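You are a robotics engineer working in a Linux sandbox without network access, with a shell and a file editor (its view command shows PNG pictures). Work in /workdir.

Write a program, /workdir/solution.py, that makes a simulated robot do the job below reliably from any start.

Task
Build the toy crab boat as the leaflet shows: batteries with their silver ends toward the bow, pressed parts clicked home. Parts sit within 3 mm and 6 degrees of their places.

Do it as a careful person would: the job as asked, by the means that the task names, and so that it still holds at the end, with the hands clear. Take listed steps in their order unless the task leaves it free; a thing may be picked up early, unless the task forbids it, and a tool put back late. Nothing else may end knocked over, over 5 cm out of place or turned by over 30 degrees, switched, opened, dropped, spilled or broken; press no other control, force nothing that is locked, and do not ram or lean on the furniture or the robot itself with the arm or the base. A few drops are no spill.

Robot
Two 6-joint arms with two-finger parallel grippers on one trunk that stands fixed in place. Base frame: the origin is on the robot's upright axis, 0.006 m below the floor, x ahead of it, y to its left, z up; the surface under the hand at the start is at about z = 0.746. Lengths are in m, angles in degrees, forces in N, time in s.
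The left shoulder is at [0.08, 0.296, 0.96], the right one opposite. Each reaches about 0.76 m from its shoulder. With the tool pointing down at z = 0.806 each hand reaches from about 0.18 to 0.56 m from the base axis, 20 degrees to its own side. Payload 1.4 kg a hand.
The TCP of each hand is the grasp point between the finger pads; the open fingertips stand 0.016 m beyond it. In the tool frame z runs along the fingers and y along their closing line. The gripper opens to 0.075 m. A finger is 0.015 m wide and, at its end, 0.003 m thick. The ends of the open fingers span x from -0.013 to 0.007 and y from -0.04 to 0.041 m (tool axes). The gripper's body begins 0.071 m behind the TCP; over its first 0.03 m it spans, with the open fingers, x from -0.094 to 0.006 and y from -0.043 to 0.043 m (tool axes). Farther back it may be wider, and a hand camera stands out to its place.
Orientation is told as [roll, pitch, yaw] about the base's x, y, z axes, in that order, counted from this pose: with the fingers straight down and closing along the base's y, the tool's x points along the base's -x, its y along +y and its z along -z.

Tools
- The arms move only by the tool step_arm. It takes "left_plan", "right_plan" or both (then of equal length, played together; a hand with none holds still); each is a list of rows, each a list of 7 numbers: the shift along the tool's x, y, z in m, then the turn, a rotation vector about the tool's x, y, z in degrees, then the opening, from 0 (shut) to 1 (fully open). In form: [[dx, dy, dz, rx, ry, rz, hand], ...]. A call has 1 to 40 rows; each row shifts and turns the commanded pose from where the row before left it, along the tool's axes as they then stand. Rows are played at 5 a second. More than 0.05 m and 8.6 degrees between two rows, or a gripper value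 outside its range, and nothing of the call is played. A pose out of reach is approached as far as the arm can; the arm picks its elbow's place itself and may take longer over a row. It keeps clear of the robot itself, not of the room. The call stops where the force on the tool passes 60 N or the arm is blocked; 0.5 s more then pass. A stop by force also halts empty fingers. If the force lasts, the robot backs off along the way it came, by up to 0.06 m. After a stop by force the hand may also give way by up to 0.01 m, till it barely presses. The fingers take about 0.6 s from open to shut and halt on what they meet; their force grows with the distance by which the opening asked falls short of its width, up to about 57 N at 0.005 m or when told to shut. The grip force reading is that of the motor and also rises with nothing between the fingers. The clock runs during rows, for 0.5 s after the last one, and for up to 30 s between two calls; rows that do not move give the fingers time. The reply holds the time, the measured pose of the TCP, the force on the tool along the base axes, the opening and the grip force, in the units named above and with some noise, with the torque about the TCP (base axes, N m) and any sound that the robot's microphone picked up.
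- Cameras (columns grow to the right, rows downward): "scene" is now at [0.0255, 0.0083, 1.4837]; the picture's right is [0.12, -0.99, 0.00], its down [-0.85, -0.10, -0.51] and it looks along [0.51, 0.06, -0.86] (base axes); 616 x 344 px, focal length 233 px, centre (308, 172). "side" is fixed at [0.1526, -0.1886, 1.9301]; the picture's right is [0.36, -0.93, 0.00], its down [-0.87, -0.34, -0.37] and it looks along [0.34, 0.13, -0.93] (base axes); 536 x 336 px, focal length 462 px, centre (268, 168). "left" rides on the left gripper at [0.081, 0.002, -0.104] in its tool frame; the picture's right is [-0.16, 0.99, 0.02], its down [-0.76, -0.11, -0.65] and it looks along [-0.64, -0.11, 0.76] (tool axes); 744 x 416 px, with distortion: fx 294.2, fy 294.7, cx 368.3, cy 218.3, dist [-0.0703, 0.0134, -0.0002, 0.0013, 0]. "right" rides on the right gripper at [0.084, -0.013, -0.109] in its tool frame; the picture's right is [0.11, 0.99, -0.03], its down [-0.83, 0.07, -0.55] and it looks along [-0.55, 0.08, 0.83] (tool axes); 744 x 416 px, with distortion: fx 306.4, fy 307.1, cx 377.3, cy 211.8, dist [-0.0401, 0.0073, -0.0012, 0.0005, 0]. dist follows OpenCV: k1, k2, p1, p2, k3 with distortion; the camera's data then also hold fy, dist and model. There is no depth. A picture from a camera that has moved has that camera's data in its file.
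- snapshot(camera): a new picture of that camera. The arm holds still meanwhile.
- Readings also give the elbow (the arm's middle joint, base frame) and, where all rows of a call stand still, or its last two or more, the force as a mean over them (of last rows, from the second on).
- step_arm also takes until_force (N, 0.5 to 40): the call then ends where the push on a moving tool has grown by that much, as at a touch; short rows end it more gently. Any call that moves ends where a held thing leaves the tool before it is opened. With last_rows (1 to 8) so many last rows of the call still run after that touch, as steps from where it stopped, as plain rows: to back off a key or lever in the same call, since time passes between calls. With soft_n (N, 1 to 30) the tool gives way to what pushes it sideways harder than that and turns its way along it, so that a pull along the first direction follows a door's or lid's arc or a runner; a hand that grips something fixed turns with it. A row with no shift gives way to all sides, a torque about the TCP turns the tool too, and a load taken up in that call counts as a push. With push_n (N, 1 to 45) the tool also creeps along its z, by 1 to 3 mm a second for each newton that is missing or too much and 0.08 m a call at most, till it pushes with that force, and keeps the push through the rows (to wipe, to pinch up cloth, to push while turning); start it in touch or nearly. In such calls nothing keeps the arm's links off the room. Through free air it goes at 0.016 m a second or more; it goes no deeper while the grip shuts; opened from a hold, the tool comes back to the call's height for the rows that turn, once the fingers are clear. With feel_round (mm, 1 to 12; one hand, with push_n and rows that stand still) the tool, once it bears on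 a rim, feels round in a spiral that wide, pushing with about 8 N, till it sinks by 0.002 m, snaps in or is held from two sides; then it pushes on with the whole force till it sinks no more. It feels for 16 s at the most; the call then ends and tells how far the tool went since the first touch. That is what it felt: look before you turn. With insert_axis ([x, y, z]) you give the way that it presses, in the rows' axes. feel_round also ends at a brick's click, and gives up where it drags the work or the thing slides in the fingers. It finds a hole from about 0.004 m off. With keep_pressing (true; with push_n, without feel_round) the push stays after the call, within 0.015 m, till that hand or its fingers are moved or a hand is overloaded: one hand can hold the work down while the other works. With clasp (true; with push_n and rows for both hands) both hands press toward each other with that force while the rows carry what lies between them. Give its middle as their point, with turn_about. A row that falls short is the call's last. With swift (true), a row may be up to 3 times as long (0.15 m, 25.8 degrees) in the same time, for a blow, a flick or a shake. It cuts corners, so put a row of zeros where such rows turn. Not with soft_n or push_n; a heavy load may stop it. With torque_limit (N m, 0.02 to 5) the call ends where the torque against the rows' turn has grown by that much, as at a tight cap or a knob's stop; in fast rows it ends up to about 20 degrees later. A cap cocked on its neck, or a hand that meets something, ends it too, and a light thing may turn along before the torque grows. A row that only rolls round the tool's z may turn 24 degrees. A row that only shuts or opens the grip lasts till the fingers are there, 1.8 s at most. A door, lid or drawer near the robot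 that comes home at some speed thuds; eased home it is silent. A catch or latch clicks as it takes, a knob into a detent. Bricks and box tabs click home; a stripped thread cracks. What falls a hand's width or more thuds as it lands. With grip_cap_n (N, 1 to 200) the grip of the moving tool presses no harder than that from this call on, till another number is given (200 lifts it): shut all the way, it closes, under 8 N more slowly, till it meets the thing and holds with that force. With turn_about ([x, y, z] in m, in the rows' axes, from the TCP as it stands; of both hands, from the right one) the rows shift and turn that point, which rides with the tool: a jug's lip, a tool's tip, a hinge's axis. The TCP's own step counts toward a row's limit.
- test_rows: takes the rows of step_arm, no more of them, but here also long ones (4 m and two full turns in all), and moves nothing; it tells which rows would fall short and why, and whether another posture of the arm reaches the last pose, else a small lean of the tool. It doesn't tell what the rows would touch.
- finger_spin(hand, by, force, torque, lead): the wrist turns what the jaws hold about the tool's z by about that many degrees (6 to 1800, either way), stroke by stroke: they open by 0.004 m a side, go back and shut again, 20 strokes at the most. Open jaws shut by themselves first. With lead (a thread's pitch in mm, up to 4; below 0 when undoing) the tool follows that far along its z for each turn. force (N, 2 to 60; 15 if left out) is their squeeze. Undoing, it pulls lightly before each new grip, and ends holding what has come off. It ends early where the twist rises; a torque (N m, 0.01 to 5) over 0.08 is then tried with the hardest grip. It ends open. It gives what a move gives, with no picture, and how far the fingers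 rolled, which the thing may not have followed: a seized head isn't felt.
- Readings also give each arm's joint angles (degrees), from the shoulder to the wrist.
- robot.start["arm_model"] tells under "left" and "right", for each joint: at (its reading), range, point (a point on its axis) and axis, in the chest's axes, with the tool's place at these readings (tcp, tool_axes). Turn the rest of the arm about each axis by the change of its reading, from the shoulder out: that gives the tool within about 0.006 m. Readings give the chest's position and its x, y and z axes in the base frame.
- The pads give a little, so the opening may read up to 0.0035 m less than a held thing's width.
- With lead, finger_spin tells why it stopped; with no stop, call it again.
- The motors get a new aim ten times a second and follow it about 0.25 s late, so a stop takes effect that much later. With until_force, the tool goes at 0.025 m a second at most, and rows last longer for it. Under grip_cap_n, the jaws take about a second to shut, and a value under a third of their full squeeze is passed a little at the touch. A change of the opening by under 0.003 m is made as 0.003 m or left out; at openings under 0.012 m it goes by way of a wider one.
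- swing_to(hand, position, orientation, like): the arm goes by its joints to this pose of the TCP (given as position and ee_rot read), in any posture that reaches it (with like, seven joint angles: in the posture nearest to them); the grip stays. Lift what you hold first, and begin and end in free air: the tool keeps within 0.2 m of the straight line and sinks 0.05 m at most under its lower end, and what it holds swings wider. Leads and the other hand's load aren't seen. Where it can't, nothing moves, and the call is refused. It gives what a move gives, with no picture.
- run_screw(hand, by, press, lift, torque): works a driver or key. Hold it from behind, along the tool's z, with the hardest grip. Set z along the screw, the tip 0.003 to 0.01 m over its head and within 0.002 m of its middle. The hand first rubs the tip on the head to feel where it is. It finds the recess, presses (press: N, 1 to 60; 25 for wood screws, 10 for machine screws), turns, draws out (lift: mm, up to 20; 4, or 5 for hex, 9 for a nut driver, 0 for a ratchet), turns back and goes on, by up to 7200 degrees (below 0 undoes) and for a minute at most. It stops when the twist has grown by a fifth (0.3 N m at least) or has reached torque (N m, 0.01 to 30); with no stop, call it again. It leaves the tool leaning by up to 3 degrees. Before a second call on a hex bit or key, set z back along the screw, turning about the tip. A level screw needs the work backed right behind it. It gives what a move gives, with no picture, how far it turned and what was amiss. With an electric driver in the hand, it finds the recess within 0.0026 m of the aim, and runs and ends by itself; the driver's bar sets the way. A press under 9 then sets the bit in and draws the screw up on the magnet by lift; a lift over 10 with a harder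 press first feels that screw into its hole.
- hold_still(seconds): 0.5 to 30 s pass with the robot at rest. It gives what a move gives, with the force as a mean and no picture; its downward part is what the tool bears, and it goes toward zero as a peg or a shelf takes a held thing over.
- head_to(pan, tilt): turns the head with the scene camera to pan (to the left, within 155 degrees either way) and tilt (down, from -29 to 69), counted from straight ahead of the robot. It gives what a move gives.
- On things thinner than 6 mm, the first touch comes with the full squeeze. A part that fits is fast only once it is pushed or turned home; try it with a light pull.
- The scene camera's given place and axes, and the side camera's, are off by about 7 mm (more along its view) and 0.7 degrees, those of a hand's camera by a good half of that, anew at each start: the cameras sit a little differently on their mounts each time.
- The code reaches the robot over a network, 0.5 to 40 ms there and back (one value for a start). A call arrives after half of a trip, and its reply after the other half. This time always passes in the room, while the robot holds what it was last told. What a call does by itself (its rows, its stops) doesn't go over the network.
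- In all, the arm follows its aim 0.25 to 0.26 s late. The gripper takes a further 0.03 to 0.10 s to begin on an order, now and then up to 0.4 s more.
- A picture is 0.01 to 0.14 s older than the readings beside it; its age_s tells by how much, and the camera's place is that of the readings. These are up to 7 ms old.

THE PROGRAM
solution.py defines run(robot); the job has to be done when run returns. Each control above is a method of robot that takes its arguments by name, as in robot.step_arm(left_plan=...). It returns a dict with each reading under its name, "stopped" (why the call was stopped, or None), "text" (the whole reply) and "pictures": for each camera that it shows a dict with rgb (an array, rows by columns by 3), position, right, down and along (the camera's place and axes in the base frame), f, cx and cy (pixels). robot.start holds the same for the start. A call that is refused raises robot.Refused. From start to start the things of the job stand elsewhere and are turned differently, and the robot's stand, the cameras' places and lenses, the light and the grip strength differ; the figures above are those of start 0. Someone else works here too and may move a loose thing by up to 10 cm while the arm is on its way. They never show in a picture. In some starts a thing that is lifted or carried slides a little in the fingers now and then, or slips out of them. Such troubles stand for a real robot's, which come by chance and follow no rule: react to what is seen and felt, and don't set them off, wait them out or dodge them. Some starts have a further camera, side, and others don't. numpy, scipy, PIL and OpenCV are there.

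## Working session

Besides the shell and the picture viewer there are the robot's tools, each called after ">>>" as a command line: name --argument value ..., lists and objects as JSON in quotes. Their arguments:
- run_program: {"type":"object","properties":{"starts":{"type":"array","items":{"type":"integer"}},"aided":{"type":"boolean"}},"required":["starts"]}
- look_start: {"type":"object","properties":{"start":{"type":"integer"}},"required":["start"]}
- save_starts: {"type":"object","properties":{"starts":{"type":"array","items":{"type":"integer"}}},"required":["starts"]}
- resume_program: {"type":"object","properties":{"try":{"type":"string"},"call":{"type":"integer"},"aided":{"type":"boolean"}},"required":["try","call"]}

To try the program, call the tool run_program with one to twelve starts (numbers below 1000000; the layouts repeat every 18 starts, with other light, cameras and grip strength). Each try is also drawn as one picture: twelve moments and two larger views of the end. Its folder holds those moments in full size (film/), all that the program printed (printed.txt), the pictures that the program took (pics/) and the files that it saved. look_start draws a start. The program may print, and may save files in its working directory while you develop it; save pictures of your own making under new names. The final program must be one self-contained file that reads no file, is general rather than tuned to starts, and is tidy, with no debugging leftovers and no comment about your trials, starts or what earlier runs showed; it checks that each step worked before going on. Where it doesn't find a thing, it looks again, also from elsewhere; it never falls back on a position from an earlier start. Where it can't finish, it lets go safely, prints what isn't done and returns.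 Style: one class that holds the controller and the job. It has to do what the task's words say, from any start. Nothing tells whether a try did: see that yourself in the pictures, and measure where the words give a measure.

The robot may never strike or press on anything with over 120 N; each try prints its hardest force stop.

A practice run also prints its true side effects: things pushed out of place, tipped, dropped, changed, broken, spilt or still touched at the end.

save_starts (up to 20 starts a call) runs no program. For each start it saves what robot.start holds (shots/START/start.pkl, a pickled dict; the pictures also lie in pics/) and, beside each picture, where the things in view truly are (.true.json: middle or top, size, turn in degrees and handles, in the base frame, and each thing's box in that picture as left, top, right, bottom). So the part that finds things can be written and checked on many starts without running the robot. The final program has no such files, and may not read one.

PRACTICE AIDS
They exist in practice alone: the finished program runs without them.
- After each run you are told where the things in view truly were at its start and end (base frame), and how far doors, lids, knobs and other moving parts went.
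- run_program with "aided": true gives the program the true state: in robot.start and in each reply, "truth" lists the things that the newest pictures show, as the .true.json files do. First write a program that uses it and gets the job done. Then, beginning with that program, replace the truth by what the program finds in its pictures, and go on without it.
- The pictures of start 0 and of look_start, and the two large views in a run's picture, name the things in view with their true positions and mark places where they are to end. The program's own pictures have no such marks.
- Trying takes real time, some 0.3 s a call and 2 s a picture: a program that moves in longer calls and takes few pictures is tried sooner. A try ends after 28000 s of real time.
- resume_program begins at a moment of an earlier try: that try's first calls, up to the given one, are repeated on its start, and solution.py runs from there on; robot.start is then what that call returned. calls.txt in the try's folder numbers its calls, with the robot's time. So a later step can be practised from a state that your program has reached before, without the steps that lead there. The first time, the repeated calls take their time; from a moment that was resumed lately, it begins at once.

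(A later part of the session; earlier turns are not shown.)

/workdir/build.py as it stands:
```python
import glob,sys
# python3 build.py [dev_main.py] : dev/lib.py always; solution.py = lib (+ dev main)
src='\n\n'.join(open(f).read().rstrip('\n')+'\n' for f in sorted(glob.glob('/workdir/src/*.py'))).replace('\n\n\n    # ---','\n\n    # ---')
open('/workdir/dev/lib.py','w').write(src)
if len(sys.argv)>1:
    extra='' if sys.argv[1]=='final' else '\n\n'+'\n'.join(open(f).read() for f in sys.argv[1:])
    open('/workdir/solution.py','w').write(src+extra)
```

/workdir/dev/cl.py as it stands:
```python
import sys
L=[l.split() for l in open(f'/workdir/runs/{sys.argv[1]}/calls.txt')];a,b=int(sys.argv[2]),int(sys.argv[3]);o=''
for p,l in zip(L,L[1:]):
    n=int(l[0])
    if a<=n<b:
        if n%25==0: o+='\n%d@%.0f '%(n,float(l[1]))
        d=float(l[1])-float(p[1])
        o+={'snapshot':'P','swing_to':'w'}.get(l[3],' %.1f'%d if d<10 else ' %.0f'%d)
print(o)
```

>>> run_program --starts '[0,1,2]' --aided true

```text
start 0: the program ran to its end; ended at 412 s after 208 calls; force stops 0; side effects: none; picture: runs/061_start0/film.png
truly, at the start (base frame, m): ballast bar middle [0.644, 0.384, 0.754], turned 24.0 degrees; toy creel middle [0.693, 0.491, 0.76], turned 111.0 degrees; toy creel middle [0.281, 0.197, 0.76], turned 159.0 degrees; fish hatch middle [0.452, 0.214, 0.756], turned -97.0 degrees; winch drum middle [0.446, 0.352, 0.757], turned -23.0 degrees; wheelhouse middle [0.705, -0.082, 0.768], turned -152.0 degrees; smoke stack middle [0.356, -0.349, 0.764], turned 6.0 degrees; boat mast middle [0.435, 0.487, 0.815], turned 26.0 degrees; life ring middle [0.535, -0.385, 0.751], turned -4.0 degrees; boat rudder middle [0.35, 0.44, 0.768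], turned 59.0 degrees; battery middle [0.35, 0.228, 0.753], turned -126.0 degrees; battery middle [0.32, 0.346, 0.753], turned -154.0 degrees; boat motor middle [0.425, 0.106, 0.755], turned -41.0 degrees; boat deck middle [0.348, -0.051, 0.759], turned 101.0 degrees; cabin roof middle [0.722, -0.496, 0.758], turned 48.0 degrees; red side light middle [0.52, -0.256, 0.753], turned -20.0 degrees
truly, at the end (base frame, m): ballast bar middle [0.395, 0.42, 0.754], turned 110.0 degrees; toy creel middle [0.693, 0.491, 0.76], turned 111.0 degrees; toy creel middle [0.425, -0.375, 0.76], turned 69.0 degrees; fish hatch middle [0.465, 0.224, 0.756], turned -101.0 degrees; winch drum middle [0.446, 0.352, 0.757], turned -23.0 degrees; wheelhouse middle [0.705, -0.082, 0.768], turned -152.0 degrees; smoke stack middle [0.356, -0.349, 0.764], turned 6.0 degrees; boat mast middle [0.435, 0.487, 0.815], turned 26.0 degrees; life ring middle [0.535, -0.385, 0.751], turned -4.0 degrees; boat rudder middle [0.35, 0.44, 0.768], turned 59.0 degrees; battery middle [0.35, 0.228, 0.753], turned -126.0 degrees; battery middle [0.32, 0.346, 0.753], turned -154.0 degrees; boat motor middle [0.425, 0.106, 0.755], turned -41.0 degrees; boat deck middle [0.348, -0.051, 0.759], turned 101.0 degrees; cabin roof middle [0.722, -0.496, 0.758], turned 48.0 degrees; red side light middle [0.52, -0.256, 0.753], turned -20.0 degrees

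start 1: the program ran to its end; ended at 335 s after 167 calls; force stops 0; side effects: none; picture: runs/061_start1/film.png
truly, at the start (base frame, m): ballast bar middle [0.488, -0.444, 0.751], turned 54.0 degrees; toy creel middle [0.325, 0.269, 0.756], turned 65.0 degrees; toy creel middle [0.491, -0.531, 0.756], turned 58.0 degrees; fish hatch middle [0.642, -0.266, 0.753], turned -163.0 degrees; winch drum middle [0.412, 0.267, 0.754], turned 108.0 degrees; wheelhouse middle [0.39, -0.346, 0.764], turned 121.0 degrees; smoke stack middle [0.657, -0.459, 0.76], turned 49.0 degrees; boat mast middle [0.619, 0.112, 0.81], turned -134.0 degrees; life ring middle [0.599, 0.455, 0.748], turned 56.0 degrees; boat rudder middle [0.482, 0.211, 0.772], turned -50.0 degrees; battery middle [0.601, 0.044, 0.75], turned -29.0 degrees; battery middle [0.626, 0.346, 0.75], turned 13.0 degrees; boat motor middle [0.453, 0.417, 0.752], turned 84.0 degrees; boat deck middle [0.347, -0.056, 0.755], turned -88.0 degrees; cabin roof middle [0.369, 0.33, 0.754], turned 118.0 degrees; red side light middle [0.385, 0.177, 0.749], turned 29.0 degrees
truly, at the end (base frame, m): ballast bar middle [0.488, -0.444, 0.751], turned 54.0 degrees; toy creel middle [0.324, 0.266, 0.756], turned 67.0 degrees; toy creel middle [0.491, -0.531, 0.756], turned 58.0 degrees; fish hatch middle [0.642, -0.266, 0.753], turned -163.0 degrees; winch drum middle [0.412, 0.267, 0.754], turned 108.0 degrees; wheelhouse middle [0.39, -0.346, 0.764], turned 121.0 degrees; smoke stack middle [0.657, -0.459, 0.76], turned 49.0 degrees; boat mast middle [0.619, 0.112, 0.81], turned -134.0 degrees; life ring middle [0.599, 0.455, 0.748], turned 56.0 degrees; boat rudder middle [0.482, 0.211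, 0.772], turned -50.0 degrees; battery middle [0.601, 0.044, 0.75], turned -29.0 degrees; battery middle [0.626, 0.346, 0.75], turned 13.0 degrees; boat motor middle [0.34, 0.391, 0.752], turned -119.0 degrees; boat deck middle [0.347, -0.056, 0.755], turned -88.0 degrees; cabin roof middle [0.354, 0.487, 0.754], turned 23.0 degrees; green side light middle [0.377, -0.457, 0.749], turned 40.0 degrees

start 2: the program ran to its end; ended at 363 s after 176 calls; force stops 0; side effects: the hand isn't clear of boat house; picture: runs/061_start2/film.png
truly, at the start (base frame, m): ballast bar middle [0.374, 0.302, 0.754], turned 81.0 degrees; toy creel middle [0.426, -0.222, 0.759], turned 179.0 degrees; toy creel middle [0.238, 0.522, 0.759], turned 175.0 degrees; fish hatch middle [0.251, 0.455, 0.756], turned 2.0 degrees; winch drum middle [0.672, 0.237, 0.757], turned 111.0 degrees; wheelhouse middle [0.698, -0.143, 0.767], turned 168.0 degrees; smoke stack middle [0.545, -0.231, 0.764], turned 75.0 degrees; boat mast middle [0.321, 0.37, 0.815], turned 116.0 degrees; life ring middle [0.434, -0.353, 0.751], turned -46.0 degrees; boat rudder middle [0.596, 0.445, 0.767], turned -50.0 degrees; battery middle [0.312, 0.29, 0.753], turned 94.0 degrees; battery middle [0.417, 0.534, 0.753], turned -176.0 degrees; boat motor middle [0.443, 0.304, 0.755], turned -165.0 degrees; boat deck middle [0.37, 0.049, 0.758], turned -73.0 degrees; cabin roof middle [0.356, 0.439, 0.758], turned 177.0 degrees; red side light middle [0.61, -0.259, 0.752], turned -91.0 degrees
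truly, at the end (base frame, m): ballast bar middle [0.374, 0.302, 0.754], turned 81.0 degrees; toy creel middle [0.426, -0.222, 0.759], turned 179.0 degrees; toy creel middle [0.238, 0.522, 0.759], turned 175.0 degrees; fish hatch middle [0.506, -0.278, 0.756], turned 161.0 degrees; winch drum middle [0.672, 0.237, 0.757], turned 111.0 degrees; wheelhouse middle [0.485, -0.433, 0.772], turned -17.0 degrees; smoke stack middle [0.545, -0.231, 0.764], turned 75.0 degrees; boat mast middle [0.321, 0.37, 0.815], turned 116.0 degrees; life ring middle [0.434, -0.353, 0.751], turned -46.0 degrees; boat rudder middle [0.596, 0.445, 0.767], turned -50.0 degrees; battery middle [0.312, 0.29, 0.753], turned 94.0 degrees; battery middle [0.417, 0.534, 0.753], turned -176.0 degrees; boat motor middle [0.443, 0.304, 0.755], turned -165.0 degrees; boat deck middle [0.37, 0.049, 0.758], turned -73.0 degrees; cabin roof middle [0.356, 0.439, 0.758], turned 177.0 degrees; red side light middle [0.61, -0.259, 0.752], turned -91.0 degrees
```

```bash
cd /workdir; for s in 0 1 2; do echo "## $s"; grep -v "refit\|settle\|picked True" runs/061_start$s/log.txt | sed 's/  */ /g' | cut -c1-150; done; grep -n "self.clicks" src/60_control.py src/64_handle.py | head -20
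```

```text
## 0
 2 3 6 pick creel [269.6 198.3 -0.3] up[ 0. -0. 1.] hd159 left c16 w40 op56 tilt 30>52 to[392.1 153.7 19.6]
 5 12 11 noappr
 5 12 11 picked False op 56.0
 11 22 19 search 14 2 None
 14 28 27 search 50 3 0.45
 21 48 38 search 14 2 0.67
 21 48 38 locate True [297. 264.7 0.1] up[-0. 0. 1.] hd159
 21 48 41 pick creel [297. 264.7 0.1] up[-0. 0. 1.] hd159 left c18 w40 op56 tilt 34>52 to[424.6 16.1 18. ]
 44 94 76 search 14 2 0.45
 44 94 76 locate True [424.7 22. 16.9] up[ 1. 0. -0.2] hd103
 44 94 80 pick creel [424.7 22. 16.9] up[ 1. 0. -0.2] hd103 right c17 w40 op50 tilt 35>35 to[ 445.1 -357.8 27.5]
 68 149 123 ===== upset creel True
 68 149 130 TUMBLE 81
 68 149 130 pick creel [ 447.8 -358.7 26.7] up[ 0.2 0. -1. ] hd-101 right c17 w40 op56 tilt 36>52 to[ 509.4 -308.3 17.4]
 95 198 166 locate True [ 513.6 -306. 16.8] up[ 1. 0. -0.2] hd-25
 95 198 169 pick creel [ 513.6 -306. 16.8] up[ 1. 0. -0.2] hd-25 right c10 w40 op56 tilt 9>9 to[ 403.9 -299.8 17.2]
 114 230 199 pick creel [ 402.1 -299.6 17.2] up[ 1. -0. -0.2] hd-86 right c9 w40 op56 tilt 4>4 to[ 418.8 -363.4 17.2]
 134 267 229 ===== end [ 418.4 -362.2 17.2] up[ 1. -0. -0.2] hd-111 True
 134 267 230 pick ballast [633. 383.6 0.2] up[-0. -0. 1.] hd23 left c17 w24 op40 tilt 35>41 to[385.4 167.3 26. ]
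 164 327 272 search 14 2 0.53
 164 327 272 locate True [392.3 167.9 -0.6] up[ 0. -0. 1.] hd79
 164 327 275 pick ballast [392.3 167.9 -0.6] up[ 0. -0. 1.] hd79 left c25 w56 op72 tilt 48>39 to[375.1 156.5 13.5]
 172 346 286 LOST
 175 352 289 picked False op 75.0
 181 361 297 search 14 2 0.46
 181 361 297 locate True [417.1 171.6 0.2] up[ 0. -0. 1.] hd51
 181 361 300 pick ballast [417.1 171.6 0.2] up[ 0. -0. 1.] hd51 left c18 w24 op40 tilt 31>46 to[379.3 403.7 27.1]
 192 386 316 slid True 12 [8.4 0.9]
 208 412 332 search 14 2 0.83
 208 412 333 locate True [383.9 420.5 0.5] up[-0. -0. 1.] hd-70
 208 412 333 ===== upset ballast False
 208 412 333 ===== end [383.9 420.5 0.5] up[-0. -0. 1.] hd-70 True
## 1
 2 3 6 pick roof [357.1 337.4 0.3] up[-0. 0. 1.] hd120 left c17 w12 op28 tilt 45>56 to[289.7 337. 44.3]
 35 62 52 search 14 2 0.47
 35 62 52 locate True [326.5 331.3 -0. ] up[0. 0. 1.] hd-139
 35 62 54 pick roof [326.5 331.3 -0. ] up[0. 0. 1.] hd-139 left c20 w12 op28 tilt 50>49 to[308.7 205.3 35. ]
 70 130 104 search 14 2 None
 73 139 113 search 50 3 0.45
 79 154 126 search 14 2 0.42
 79 154 126 locate True [309.1 170.6 0.2] up[-0. -0. 1.] hd7
 79 154 130 pick roof [309.1 170.6 0.2] up[-0. -0. 1.] hd7 left c18 w12 op28 tilt 48>50 to[349.1 468.5 39.8]
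 112 218 181 search 14 2 None
 115 228 189 search 50 3 0.56
 121 238 200 search 14 2 0.47
 121 238 200 locate True [338.1 494.2 -0.5] up[-0. -0. 1.] hd24
 121 238 200 ===== upset roof False
 121 238 200 ===== end [338.1 494.2 -0.5] up[-0. -0. 1.] hd24 True
 121 238 203 pick motor [438.7 432. 0.4] up[ 0. -0. 1.] hd85 left c18 w30 op46 tilt 26>41 to[416.3 333.5 9.9]
 144 289 241 search 14 2 0.52
 144 289 241 locate True [420. 334.6 11.4] up[0. 1. 0.] hd-171
 144 289 241 ===== upset motor True
 144 289 246 TUMBLE 52
 144 289 246 pick motor [420. 334.6 11.4] up[0. 1. 0.] hd-171 left c19 w18 op34 tilt 30>47 to[316.3 383. 14.3]
 155 316 266 slid True 2 [4.1 1.9]
 167 335 282 search 14 2 0.46
 167 335 282 locate True [324.6 393.1 -0. ] up[ 0. -0. 1.] hd-118
 167 335 282 ===== end [324.6 393.1 -0. ] up[ 0. -0. 1.] hd-118 True
## 2
 2 2 6 pick hatch [240.6 454. 0.4] up[-0. 0. 1.] hd-178 left c18 w12 op28 tilt 40>52 to[ 514.1 -169. 25.9]
 28 65 51 search 14 2 0.49
 28 65 51 locate True [ 523. -174.6 -0. ] up[-0. -0. 1.] hd-18
 28 65 54 pick hatch [ 523. -174.6 -0. ] up[-0. -0. 1.] hd-18 right c23 w12 op28 tilt 42>46 to[ 502.2 -286.7 23.2]
 55 117 92 pick hatch [ 502.9 -285.7 26.1] up[ 0. -1. 0.] hd177 right c18 w35 op51 tilt 25>46 to[ 496.8 -171.6 20.9]
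 58 128 98 noappr
 58 128 98 picked False op 51.5
 64 141 107 search 14 2 0.57
 64 141 107 locate True [ 500.6 -277.7 0. ] up[-0. -0. 1.] hd-19
 64 141 107 ===== upset hatch False
 64 141 107 ===== end [ 500.6 -277.7 0. ] up[-0. -0. 1.] hd-19 True
 64 141 109 pick wheelhouse [ 690.7 -140.7 -0.1] up[0. 0. 1.] hd168 right c20 w52 op68 tilt 55>46 to[ 553.4 -420.1 40.5]
 88 185 141 pick wheelhouse [ 555. -420.7 39.9] up[1. 0. 0.] hd-68 right c26 w43 op59 tilt 5>66 to[ 620.4 -187.5 56.9]
 91 192 146 noappr
 91 192 146 picked False op 58.8
 97 206 158 search 14 2 0.65
 97 206 158 locate True [ 552.5 -428.2 28.8] up[ 1. -0. -0.] hd97
 97 206 159 pick wheelhouse [ 552.5 -428.2 28.8] up[ 1. -0. -0.] hd97 right c16 w43 op59 tilt 35>42 to[ 584.2 -144.5 47.3]
 121 255 199 search 14 2 0.60
 121 255 199 locate True [ 586.6 -142.6 25.6] up[ 0. -1. 0.] hd133
 121 255 199 ===== upset wheelhouse False
 121 255 201 pick wheelhouse [ 586.6 -142.6 25.6] up[ 0. -1. 0.] hd133 right c8 w58 op74 tilt 20>20 to[ 503.6 -381.3 26.4]
 134 285 226 slid True 46 [2.6 0.8]
 140 296 237 pick wheelhouse [ 502.7 -380.3 26.4] up[-0. -1. 0.] hd155 right c8 w58 op74 tilt 5>5 to[ 506.1 -370.4 26.4]
 157 323 259 pick wheelhouse [ 506.5 -369.9 26.4] up[-0. -1. 0.] hd154 right c8 w58 op74 tilt 10>10 to[ 474.6 -453.2 26.4]
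 176 363 288 ===== end [ 473.9 -453.2 26.4] up[-0. -1. 0.] hd-17 True
src/60_control.py:26:        self.top, self.scale, self.clicks = None, 1.0, 0
src/60_control.py:35:        self.clicks += len(re.findall(r"heard:.*(?:click|snap)", reply["text"]))
src/60_control.py:150:        jitter, clicks = elbow_jitter(arm.joints), self.clicks
src/60_control.py:156:            if length(miss) < 1 + 0.06 * attempt or attempt == tries or self.clicks > clicks:
src/64_handle.py:224:                if off[2] > depth and off @ way < beyond and not self.clicks:
src/64_handle.py:245:            return self.twist_in(arm, seat) or self.clicks > 0
src/64_handle.py:251:            return self.clicks > 0 or self.caught(arm, step)
src/64_handle.py:258:        return self.height_over(arm, seat) < entry - 1.5 or self.clicks > 0
src/64_handle.py:268:            if not self.clicks and length(drift[:2]) < 11 and drift[2] > -27:
src/64_handle.py:307:                if self.clicks:
src/64_handle.py:314:                if miss > 10 and not self.clicks or not self.holding(arm):
src/64_handle.py:316:                if self.clicks or self.insert(arm, step, seat):
src/64_handle.py:330:        if height is not None and len(step.press) and not self.clicks:
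src/64_handle.py:333:            if step.kind in SIDE_LIGHTS and not self.clicks:
src/64_handle.py:400:        part.clicked = len(step.press) > 0 and self.clicks > 0
```

```bash
cd /workdir && cp -r src /tmp/src_bak12 && python3 build.py final && python3 dev/lint.py | head -8; tail -4 solution.py; (cd dev; timeout 300 python3 dry.py 0 2>&1 | tail -3)
```

```text
unused method __init__
unused local posture self
unused local aims_for self
unused local resting_aim self
unused local fits_in self
2919 lines; {120: 0, 125: 0, 130: 0}
['triangulate', 'hull_shape', 'deck_shape', 'finger_balls', '__init__']
115 STIFFNESS = np.radians([80, 80, 80, 10, 10, 10])  # N m for a degree


def run(robot):
    BoatBuilder(robot).build()
0 |ball:l22 |batt:l13 l16 |G:gree.r31 whee.r20S |deck:r9 r11 |cree:l23 l11 |mast:l24 |roof:r20 r13 |red :r24 |gree:l24 t180
```

>>> run_program --starts '[109,110,111,112,113,114]'

```text
start 109: the program ran to its end; ended at 1816 s after 956 calls; force stops 0; side effects: none; picture: runs/062_start109/film.png
truly, at the start (base frame, m): ballast bar middle [0.488, -0.444, 0.751], turned 54.0 degrees; toy creel middle [0.325, 0.269, 0.756], turned 65.0 degrees; toy creel middle [0.491, -0.531, 0.756], turned 58.0 degrees; fish hatch middle [0.642, -0.266, 0.753], turned -163.0 degrees; winch drum middle [0.412, 0.267, 0.754], turned 108.0 degrees; wheelhouse middle [0.39, -0.346, 0.764], turned 121.0 degrees; smoke stack middle [0.657, -0.459, 0.76], turned 49.0 degrees; boat mast middle [0.619, 0.112, 0.81], turned -134.0 degrees; life ring middle [0.599, 0.455, 0.748], turned 56.0 degrees; boat rudder middle [0.482, 0.211, 0.772], turned -50.0 degrees; battery middle [0.601, 0.044, 0.75], turned -29.0 degrees; battery middle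 [0.626, 0.346, 0.75], turned 13.0 degrees; boat motor middle [0.453, 0.417, 0.752], turned 84.0 degrees; boat deck middle [0.347, -0.056, 0.755], turned -88.0 degrees; cabin roof middle [0.369, 0.33, 0.754], turned 118.0 degrees; red side light middle [0.385, 0.177, 0.749], turned 29.0 degrees
truly, at the end (base frame, m): ballast bar middle [0.509, -0.148, 0.777], turned 92.0 degrees; toy creel middle [0.502, 0.049, 0.831], turned -88.0 degrees; toy creel middle [0.504, 0.008, 0.831], turned 92.0 degrees; fish hatch middle [0.505, -0.035, 0.829], turned -88.0 degrees; winch drum middle [0.507, -0.076, 0.833], turned 93.0 degrees; wheelhouse middle [0.509, -0.136, 0.839], turned -88.0 degrees; smoke stack middle [0.508, -0.12, 0.883], turned 84.0 degrees; boat mast middle [0.51, -0.184, 0.885], turned -92.0 degrees; life ring middle [0.511, -0.215, 0.823], turned 112.0 degrees; boat rudder middle [0.499, 0.118, 0.787], turned -88.0 degrees; battery middle [0.507, -0.083, 0.78], turned -87.0 degrees; battery middle [0.504, -0.022, 0.78], turned -88.0 degrees; boat motor middle [0.502, 0.04, 0.778], turned -88.0 degrees; boat deck middle [0.507, -0.089, 0.826], turned -88.0 degrees; cabin roof middle [0.509, -0.136, 0.866], turned -88.0 degrees; red side light middle [0.528, -0.156, 0.874], turned 24.0 degrees
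The boat is built.

start 110: the program ran to its end; ended at 4902 s after 2670 calls; force stops 0; side effects: none; picture: runs/062_start110/film.png
truly, at the start (base frame, m): ballast bar middle [0.374, 0.302, 0.754], turned 81.0 degrees; toy creel middle [0.426, -0.222, 0.759], turned 179.0 degrees; toy creel middle [0.238, 0.522, 0.759], turned 175.0 degrees; fish hatch middle [0.251, 0.455, 0.756], turned 2.0 degrees; winch drum middle [0.672, 0.237, 0.757], turned 111.0 degrees; wheelhouse middle [0.698, -0.143, 0.767], turned 168.0 degrees; smoke stack middle [0.545, -0.231, 0.764], turned 75.0 degrees; boat mast middle [0.321, 0.37, 0.815], turned 116.0 degrees; life ring middle [0.434, -0.353, 0.751], turned -46.0 degrees; boat rudder middle [0.596, 0.445, 0.767], turned -50.0 degrees; battery middle [0.312, 0.29, 0.753], turned 94.0 degrees; battery middle [0.416, 0.534, 0.753], turned -176.0 degrees; boat motor middle [0.443, 0.304, 0.755], turned -165.0 degrees; boat deck middle [0.37, 0.049, 0.758], turned -73.0 degrees; cabin roof middle [0.356, 0.439, 0.758], turned 177.0 degrees; red side light middle [0.61, -0.259, 0.752], turned -91.0 degrees
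truly, at the end (base frame, m): ballast bar middle [0.581, 0.01, 0.781], turned -77.0 degrees; toy creel middle [0.544, 0.165, 0.836], turned 104.0 degrees; toy creel middle [0.534, 0.206, 0.836], turned 104.0 degrees; fish hatch middle [0.554, 0.123, 0.834], turned 103.0 degrees; winch drum middle [0.564, 0.082, 0.839], turned 104.0 degrees; wheelhouse middle [0.417, 0.15, 0.767], turned 138.0 degrees; smoke stack middle [0.545, -0.231, 0.764], turned 75.0 degrees; boat mast middle [0.59, -0.027, 0.892], turned 102.0 degrees; life ring middle [0.596, -0.057, 0.828], turned -16.0 degrees; boat rudder middle [0.518, 0.275, 0.791], turned -79.0 degrees; battery middle [0.565, 0.074, 0.784], turned -77.0 degrees; battery middle [0.551, 0.135, 0.784], turned -77.0 degrees; boat motor middle [0.536, 0.198, 0.782], turned -77.0 degrees; boat deck middle [0.567, 0.068, 0.831], turned -76.0 degrees; cabin roof middle [0.417, 0.15, 0.795], turned 139.0 degrees; red side light middle [0.389, 0.15, 0.804], turned -66.0 degrees
Not fitted: green light, stack

start 111: the program ran to its end; ended at 2467 s after 1423 calls; force stops 0; side effects: none; picture: runs/062_start111/film.png
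truly, at the start (base frame, m): ballast bar middle [0.497, 0.19, 0.756], turned 72.0 degrees; toy creel middle [0.364, 0.424, 0.761], turned -90.0 degrees; toy creel middle [0.36, 0.27, 0.761], turned -122.0 degrees; fish hatch middle [0.435, 0.189, 0.758], turned -8.0 degrees; winch drum middle [0.668, 0.135, 0.759], turned 89.0 degrees; wheelhouse middle [0.7, -0.26, 0.77], turned 138.0 degrees; smoke stack middle [0.433, -0.323, 0.766], turned -31.0 degrees; boat mast middle [0.699, -0.023, 0.819], turned -86.0 degrees; life ring middle [0.419, -0.526, 0.753], turned 103.0 degrees; boat rudder middle [0.613, 0.381, 0.779], turned -1.0 degrees; battery middle [0.682, 0.418, 0.755], turned -22.0 degrees; battery middle [0.509, 0.282, 0.755], turned -46.0 degrees; boat motor middle [0.322, 0.185, 0.757], turned 139.0 degrees; boat deck middle [0.39, -0.063, 0.76], turned -89.0 degrees; cabin roof middle [0.604, -0.355, 0.76], turned 11.0 degrees; red side light middle [0.542, -0.469, 0.754], turned 79.0 degrees
truly, at the end (base frame, m): ballast bar middle [0.565, -0.129, 0.784], turned -86.0 degrees; toy creel middle [0.555, 0.037, 0.842], turned -87.0 degrees; toy creel middle [0.552, 0.08, 0.842], turned -87.0 degrees; fish hatch middle [0.557, -0.008, 0.839], turned -86.0 degrees; winch drum middle [0.56, -0.052, 0.844], turned 93.0 degrees; wheelhouse middle [0.565, -0.116, 0.85], turned -87.0 degrees; smoke stack middle [0.564, -0.099, 0.897], turned -47.0 degrees; boat mast middle [0.568, -0.167, 0.899], turned -83.0 degrees; life ring middle [0.569, -0.2, 0.833], turned 113.0 degrees; boat rudder middle [0.547, 0.154, 0.795], turned -86.0 degrees; battery middle [0.561, -0.06, 0.787], turned -87.0 degrees; battery middle [0.557, 0.005, 0.787], turned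 -87.0 degrees; boat motor middle [0.553, 0.072, 0.785], turned -87.0 degrees; boat deck middle [0.561, -0.066, 0.836], turned -86.0 degrees; cabin roof middle [0.565, -0.116, 0.879], turned -87.0 degrees; red side light middle [0.585, -0.136, 0.888], turned 62.0 degrees
The boat is built.

start 112: the program ran to its end; ended at 2419 s after 1393 calls; force stops 0; side effects: none; picture: runs/062_start112/film.png
truly, at the start (base frame, m): ballast bar middle [0.379, 0.305, 0.744], turned -123.0 degrees; toy creel middle [0.598, 0.55, 0.749], turned -57.0 degrees; toy creel middle [0.322, 0.39, 0.749], turned 32.0 degrees; fish hatch middle [0.374, 0.175, 0.746], turned -115.0 degrees; winch drum middle [0.443, 0.242, 0.747], turned 39.0 degrees; wheelhouse middle [0.714, -0.222, 0.757], turned -60.0 degrees; smoke stack middle [0.471, -0.365, 0.754], turned -113.0 degrees; boat mast middle [0.574, 0.397, 0.81], turned 36.0 degrees; life ring middle [0.532, -0.304, 0.741], turned 51.0 degrees; boat rudder middle [0.461, 0.318, 0.757], turned -97.0 degrees; battery middle [0.35, 0.237, 0.743], turned -146.0 degrees; battery middle [0.63, 0.433, 0.743], turned -11.0 degrees; boat motor middle [0.529, 0.224, 0.745], turned 31.0 degrees; boat deck middle [0.403, -0.051, 0.748], turned -70.0 degrees; cabin roof middle [0.535, -0.521, 0.748], turned -176.0 degrees; red side light middle [0.624, -0.352, 0.743], turned -128.0 degrees
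truly, at the end (base frame, m): ballast bar middle [0.576, -0.067, 0.77], turned 104.0 degrees; toy creel middle [0.54, 0.081, 0.823], turned 104.0 degrees; toy creel middle [0.531, 0.12, 0.823], turned -77.0 degrees; fish hatch middle [0.55, 0.041, 0.821], turned -76.0 degrees; winch drum middle [0.56, 0.001, 0.825], turned 104.0 degrees; wheelhouse middle [0.573, -0.056, 0.831], turned -76.0 degrees; smoke stack middle [0.569, -0.041, 0.874], turned -106.0 degrees; boat mast middle [0.584, -0.102, 0.876], turned 100.0 degrees; life ring middle [0.59, -0.131, 0.815], turned 95.0 degrees; boat rudder middle [0.514, 0.185, 0.78], turned -75.0 degrees; battery middle [0.547, 0.052, 0.773], turned -76.0 degrees; battery middle [0.561, -0.005, 0.773], turned -77.0 degrees; boat motor middle [0.533, 0.112, 0.771], turned -76.0 degrees; boat deck middle [0.562, -0.011, 0.818], turned -76.0 degrees; cabin roof middle [0.573, -0.056, 0.857], turned -76.0 degrees; parts board middle [0.538, 0.371, 0.761], turned -79.0 degrees
The boat is built.

start 113: the program ran to its end; ended at 2871 s after 1421 calls; force stops 0; side effects: none; picture: runs/062_start113/film.png
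truly, at the start (base frame, m): ballast bar middle [0.662, -0.022, 0.743], turned -72.0 degrees; toy creel middle [0.334, 0.213, 0.748], turned 180.0 degrees; toy creel middle [0.717, 0.404, 0.748], turned 33.0 degrees; fish hatch middle [0.349, 0.335, 0.745], turned -9.0 degrees; winch drum middle [0.664, 0.076, 0.746], turned 86.0 degrees; wheelhouse middle [0.705, -0.238, 0.757], turned 174.0 degrees; smoke stack middle [0.459, -0.207, 0.753], turned -3.0 degrees; boat mast middle [0.399, 0.121, 0.805], turned -114.0 degrees; life ring middle [0.407, -0.427, 0.739], turned 153.0 degrees; boat rudder middle [0.423, 0.252, 0.757], turned -12.0 degrees; battery middle [0.706, 0.303, 0.742], turned -178.0 degrees; battery middle [0.705, 0.237, 0.742], turned 45.0 degrees; boat motor middle [0.479, 0.17, 0.744], turned -82.0 degrees; boat deck middle [0.361, -0.121, 0.747], turned -89.0 degrees; cabin roof middle [0.462, -0.606, 0.746], turned 141.0 degrees; red side light middle [0.505, -0.427, 0.741], turned -130.0 degrees
truly, at the end (base frame, m): ballast bar middle [0.554, -0.195, 0.77], turned -87.0 degrees; toy creel middle [0.546, -0.029, 0.828], turned 93.0 degrees; toy creel middle [0.544, 0.014, 0.828], turned -88.0 degrees; fish hatch middle [0.548, -0.074, 0.825], turned -87.0 degrees; winch drum middle [0.55, -0.118, 0.83], turned 92.0 degrees; wheelhouse middle [0.553, -0.182, 0.836], turned -88.0 degrees; smoke stack middle [0.552, -0.165, 0.883], turned 8.0 degrees; boat mast middle [0.555, -0.233, 0.885], turned -87.0 degrees; life ring middle [0.556, -0.265, 0.819], turned -51.0 degrees; boat rudder middle [0.541, 0.087, 0.781], turned -88.0 degrees; battery middle [0.551, -0.126, 0.774], turned -87.0 degrees; battery middle [0.548, -0.062,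 0.774], turned -88.0 degrees; boat motor middle [0.545, 0.005, 0.772], turned -88.0 degrees; boat deck middle [0.551, -0.132, 0.822], turned -88.0 degrees; cabin roof middle [0.553, -0.182, 0.865], turned -88.0 degrees; red side light middle [0.573, -0.203, 0.873], turned 40.0 degrees
The boat is built.

start 114: the program ran to its end; ended at 2558 s after 1385 calls; force stops 1, the hardest at 60 N; side effects: none; picture: runs/062_start114/film.png
truly, at the start (base frame, m): ballast bar middle [0.41, 0.324, 0.739], turned 131.0 degrees; toy creel middle [0.311, 0.377, 0.744], turned -127.0 degrees; toy creel middle [0.428, -0.479, 0.744], turned -136.0 degrees; fish hatch middle [0.316, 0.163, 0.741], turned -107.0 degrees; winch drum middle [0.689, 0.355, 0.742], turned 66.0 degrees; wheelhouse middle [0.659, -0.067, 0.752], turned 19.0 degrees; smoke stack middle [0.281, 0.533, 0.748], turned -55.0 degrees; boat mast middle [0.641, 0.54, 0.796], turned -51.0 degrees; life ring middle [0.479, -0.248, 0.736], turned 30.0 degrees; boat rudder middle [0.42, 0.513, 0.752], turned 90.0 degrees; battery middle [0.648, 0.181, 0.738], turned 60.0 degrees; battery middle [0.489, 0.424, 0.738], turned 15.0 degrees; boat motor middle [0.597, -0.449, 0.74], turned -132.0 degrees; boat deck middle [0.365, -0.033, 0.743], turned 89.0 degrees; cabin roof middle [0.617, -0.302, 0.743], turned 105.0 degrees; red side light middle [0.533, -0.191, 0.738], turned -39.0 degrees
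truly, at the end (base frame, m): ballast bar middle [0.541, -0.053, 0.764], turned 92.0 degrees; toy creel middle [0.536, 0.133, 0.815], turned -88.0 degrees; toy creel middle [0.537, 0.095, 0.815], turned 91.0 degrees; fish hatch middle [0.538, 0.055, 0.813], turned -88.0 degrees; winch drum middle [0.538, 0.016, 0.818], turned 91.0 degrees; wheelhouse middle [0.54, -0.041, 0.823], turned -89.0 degrees; smoke stack middle [0.54, -0.025, 0.865], turned 143.0 degrees; boat mast middle [0.542, -0.087, 0.867], turned -91.0 degrees; life ring middle [0.542, -0.117, 0.808], turned -136.0 degrees; boat rudder middle [0.535, 0.199, 0.774], turned -90.0 degrees; battery middle [0.538, 0.066, 0.768], turned -89.0 degrees; boat motor middle [0.536, 0.126, 0.765], turned -89.0 degrees; boat deck middle [0.539, 0.003, 0.811], turned -89.0 degrees; cabin roof middle [0.54, -0.041, 0.849], turned -89.0 degrees; red side light middle [0.558, -0.06, 0.856], turned 72.0 degrees; green side light middle [0.524, -0.06, 0.856], turned 113.0 degrees
The boat is built.
```

View /workdir/runs/062_start110/film.png

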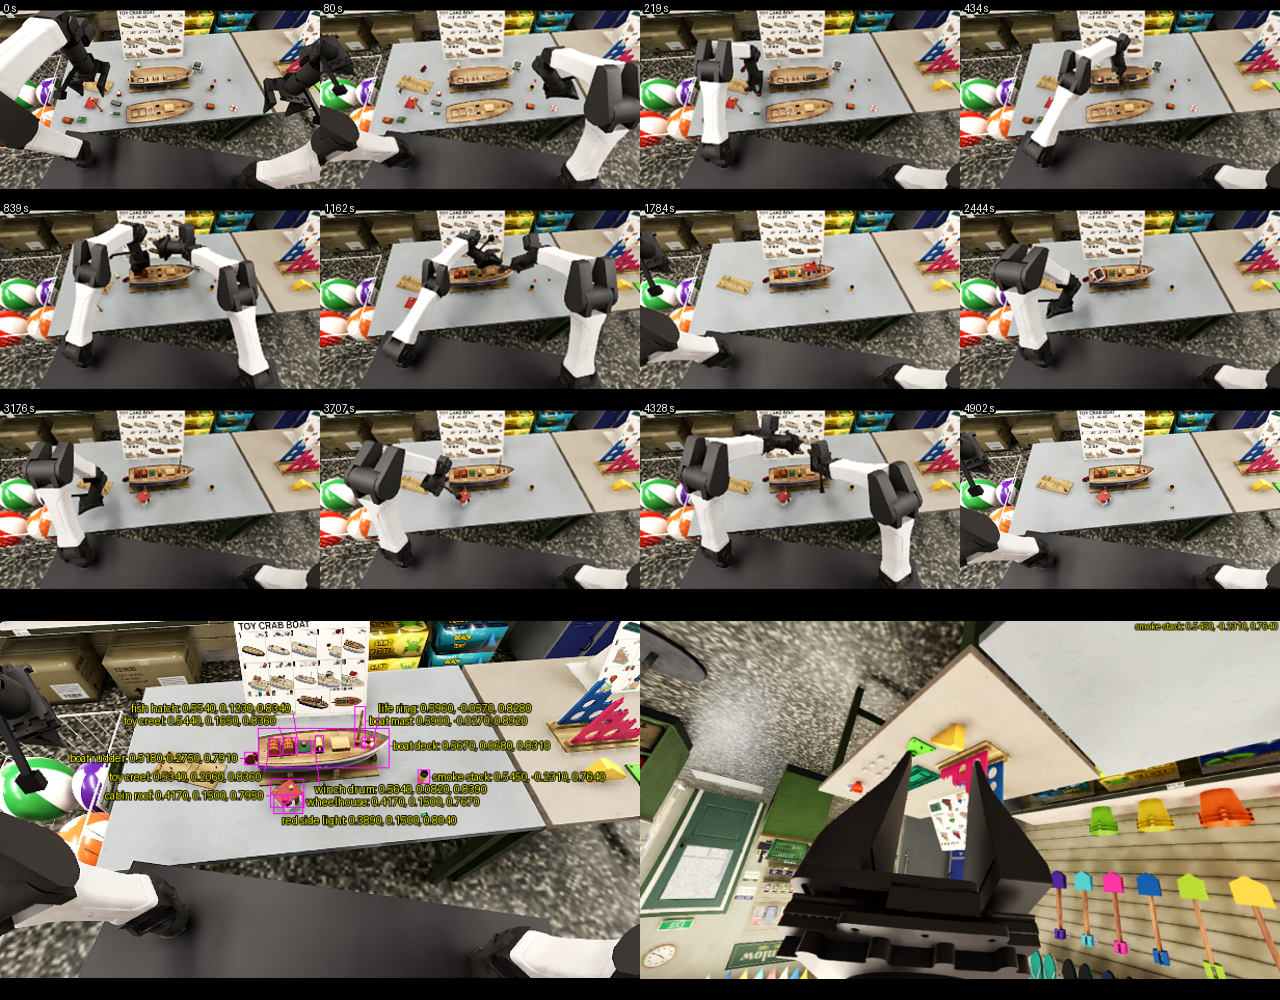

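```bash
cd /workdir; ls runs/062_start110; cp -r runs/062_start110 keep110; cp -r runs/062_start114 keep114; ls keep110/pics | grep png | sed 's/.png//;s/_left/l/;s/_right/r/' | sort -n | awk '$1+0>700' | tr '\n' ' '; python3 dev/cl.py 062_start110 850 1500
```

```text
calls.txt
film
film.png
pics
printed.txt
solution.py
706l 707r 713l 722l 726l 731r 749r 750l 752r 753l 770r 771l 776r 785r 796l 809l 810r 812l 813r 829l 830r 836l 844l 853l 864l 865r 870l 871r 886l 891r 909r 919r 942r 943l 949r 950l 960r 961l 974r 977r 997r 1009l 1030l 1031r 1035l 1036r 1046l 1047r 1055l 1056r 1061l 1070l 1073l 1076l 1087l 1088r 1092l 1093r 1098l 1099r 1107l 1108r 1115l 1116r 1120l 1129l 1132l 1135l 1146l 1147r 1153l 1154r 1160l 1161r 1170l 1171r 1174l 1175r 1182l 1183r 1191l 1192r 1198l 1199r 1203l 1212l 1215l 1218l 1230l 1231r 1234l 1235r 1238l 1239r 1246l 1247r 1257l 1258r 1261l 1262r 1271l 1272r 1278l 1279r 1283l 1292l 1295l 1299l 1310l 1311r 1313l 1314r 1318l 1319r 1325l 1326r 1330l 1339l 1342l 1345l 1367l 1368r 1373l 1374r 1380l 1381r 1390l 1391r 1397l 1398r 1402l 1411l 1414l 1417l 1429l 1430r 1432l 1433r 1440l 1441r 1452l 1453r 1456l 1457r 1464l 1465r 1477l 1478r 1484l 1485r 1490l 1491r 1498l 1499r 1507l 1508r 1517l 1518r 1521l 1522r 1527l 1528r 1535l 1536r 1540l 1549l 1552l 1555l 1566l 1567r 1570l 1571r 1580l 1581r 1589l 1590r 1593l 1594r 1597l 1598r 1604l 1605r 1615l 1616r 1621l 1622r 1630l 1631r 1640l 1641r 1646l 1647r 1650l 1651r 1657l 1658r 1664l 1665r 1669l 1681l 1684l 1687l 1698l 1699r 1704l 1705r 1715l 1716r 1722l 1723r 1726l 1727r 1737l 1738r 1747l 1748r 1756l 1757r 1762l 1763r 1772l 1773r 1780l 1781r 1793l 1794r 1797l 1798r 1801l 1802r 1810l 1811r 1816l 1817r 1825l 1828l 1831l 1834l 1837l 1840l 1843l 1846l 1849l 1860l 1861r 1864l 1865r 1876l 1877r 1888l 1889r 1895l 1896r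 1900l 1910l 1913l 1916l 1933l 1934r 1938l 1939r 1944l 1945r 1954l 1955r 1958l 1959r 1962l 1963r 1974l 1975r 1987l 1988r 1994l 1995r 2000l 2010l 2013l 2016l 2042l 2043r 2048l 2049r 2060l 2061r 2066l 2067r 2074l 2075r 2081l 2082r 2087l 2096l 2099l 2103l 2125l 2126r 2128l 2129r 2140l 2141r 2156l 2157r 2160l 2161r 2165l 2166r 2176l 2177r 2182l 2183r 2188l 2199r 2202r 2205r 2228r 2229l 2237r 2238l 2247r 2248l 2259r 2260l 2263r 2264l 2272r 2273l 2277r 2278l 2284r 2285l 2290r 2299r 2302r 2305r 2332r 2333l 2337r 2338l 2342r 2343l 2349r 2350l 2355r 2364r 2367r 2370r 2390r 2399r 2420r 2421l 2425r 2426l 2437r 2438l 2450r 2451l 2464r 2465l 2468r 2469l 2474r 2475l 2481r 2482l 2489r 2492r 2496r 2499r 2502r 2505r 2508r 2512r 2516r 2535r 2544r 2565r 2566l 2571r 2572l 2578r 2579l 2587r 2588l 2591r 2592l 2599r 2600l 2607r 2608l 2614r 2615l 2619r 2628r 2631r 2634r 2648r 2649l 2653r 2654l 2659r 2660l 2668r 2669l 2675r 2676l 2680r 2689r 2692r 2696r 2722r 2723l 2725r 2726l 2731r 2732l 2738r 2739l 2743r 
850@1584 P 1.7 1.8 0.9 1.4 1.5 2.4 21wP 1.9 1.1 1.6 1.1 1.1 1.2 1.1 1.1 1.1 1.2 1.1 1.1 1.2 2.1 1.3
875@1637  2.0 8.6 1.6w 1.7 5.2wPP 3.3 1.1 1.4 1.1 1.1PP 3.2 1.1 1.2 1.1 1.1 1.2 1.1 1.7 1.3
900@1676 PP 6.9w 1.5 1.6 1.5 1.5 1.5 1.0 2.0 1.3 2.3P 27wP 1.9 1.1 1.2 1.5 1.1 1.1 1.7 1.1
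925@1738  1.1 1.2 1.1 1.1 1.2 1.1 1.9 1.3 2.2 4.4wP 1.7 1.8 0.9 1.6 1.5 2.3 20w 8.5wP 2.0 1.5
950@1799  1.1 1.2 1.1 1.1 1.1 1.2 1.1 1.1 1.2 1.1 2.3 1.3 2.0 8.2w 1.3 4.7wPP 7.6 1.1 1.4PP
975@1843  2.9 1.1 1.4 1.1 1.1 1.3 1.2 1.7 1.3PP 5.9w 1.5 1.5 1.6 1.5 1.5PP 2.8 10wP 1.8
1000@1885  1.7 0.9 1.6 1.5 2.4 5.9wP 7.2wP 16wP 2.0 1.5 2.6 1.3 1.9 6.1w 1.5 5.6wP
1025@1947 P 3.1 1.1 1.2PP 3.2 1.2 1.7 1.3PP 3.6w 1.2 1.1 1.1 1.1 1.8PP 6.9w 1.5 1.5
1050@1983  1.6PP 3.0 9.4wP 1.8 1.7 1.0 1.5 1.6 2.3 6.0wP 7.3wP 14wP 2.0 1.5 2.6
1075@2043  1.3 2.0 6.3w 1.5 5.4wPP 3.2 1.1 1.3 1.1 1.2PP 3.4 1.1 1.1 1.2 1.7PP 4.0w
1100@2082  1.1 1.2 1.1 1.7 1.3PP 3.8wPP 8.8 1.2 1.1 1.1 1.2 1.1PP 3.3 1.1 1.1 1.1 1.2 1.1
1125@2117  1.7PP 6.9w 1.5 1.6 1.5PP 2.8 11wP 1.8 1.7 0.9 1.6 1.5 2.4 4.3wP 4.6w
1150@2164 P 15wP 2.0 1.5 2.5 1.4 2.1 7.5w 1.5 4.8wPP 4.5 1.2PP 3.9 1.1PP 3.0
1175@2220  1.1 1.1 1.2 1.1 1.7PP 3.6w 1.2 1.1 1.1 1.1 1.2 1.1 1.7PP 3.5wPP 3.2 1.3 1.1
1200@2249  1.1 1.1 1.2 1.1 1.7PP 6.0w 1.5 1.6 1.5PP 2.9 10wP 1.8 1.7 0.9 1.4 1.5 2.4 5.3
1225@2295 wP 6.3wP 18wP 2.0 1.5 2.5 1.3 2.0 7.5w 1.5 5.2wPP 3.0PP 3.0 1.2
1250@2354  1.7PP 6.5w 1.6 1.5 1.5PP 3.9 11wP 1.8 1.7 0.9 1.6 1.5 2.4 5.8wP 4.4w
1275@2404 P 19wP 2.0 1.5 1.1 1.1 1.2 1.1 1.1 1.2 1.1 1.1 1.2 1.1 2.5 1.3 2.0 7.7w 1.5 5.4wP
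1300@2460 P 5.0 1.2 1.1 1.1PP 5.0 1.1 1.2 1.7 1.3PP 3.7w 1.2 1.1 1.1 1.1 1.2 1.7PP 6.7
1325@2498 w 1.6 1.5 1.5PP 2.8 11wP 2.0 1.7 0.9 1.4 1.5 2.4 3.9wP 7.7wP 18wP
1350@2562  1.9 1.6 2.3 1.3 2.0 8.2w 1.6 4.7wPP 2.9PP 3.0 1.1 1.2 1.1 1.7 1.3PP 3.6w
1375@2603  1.1 1.1 1.2 1.1 1.1 1.1 1.2 1.7PP 3.5wPP 3.0 1.1 1.1 1.1 1.8 1.3PP 3.7w 1.1
1400@2632  1.2 1.1 1.1 1.1 1.2 1.1 1.7 1.4PP 3.6w 1.1 1.7 1.3PP 3.5w 8.5wPP 7.6 1.1
1425@2672  1.1 1.1 1.8 1.3PP 3.8w 1.1 1.1 1.1 1.2 1.7PP 3.6w 1.1 1.1 1.1 1.2 1.1 1.7PP
1450@2703  3.7wPP 3.2 1.2 1.2 1.7PP 6.5w 1.5 1.6 1.6PP 2.8 10wP 1.8 1.7 0.9 1.6
1475@2744  1.5 2.4 4.2wP 6.0wP 15wP 2.0 1.5 2.6 1.3 1.9 6.9w 1.6 5.5wPP 4.5 1.2
```

```bash
cd /workdir && cat > dev/sheet2.py <<'E'
import cv2,numpy as np,glob,sys
ims=[]
for n in map(int,sys.argv[2:]):
    f=glob.glob(f'{sys.argv[1]}/pics/{n:03d}_*.png')[0];im=cv2.imread(f)[::-1,::-1].copy();im=(255*(im/255)**.7).astype(np.uint8)[60:,130:-130];im=im.copy();cv2.putText(im,str(n),(5,18),0,.6,(0,255,255),2);ims.append(im)
while len(ims)%4: ims.append(ims[0]*0)
cv2.imwrite('/tmp/sheet.jpg',np.vstack([np.hstack(ims[i:i+4]) for i in range(0,len(ims),4)]))
E
python3 dev/sheet2.py keep110 942 943 960 961 974 1009 1030 1031 1035 1036 1046 1047 1055 1056 1087 1088
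```

```text
(no output)
```

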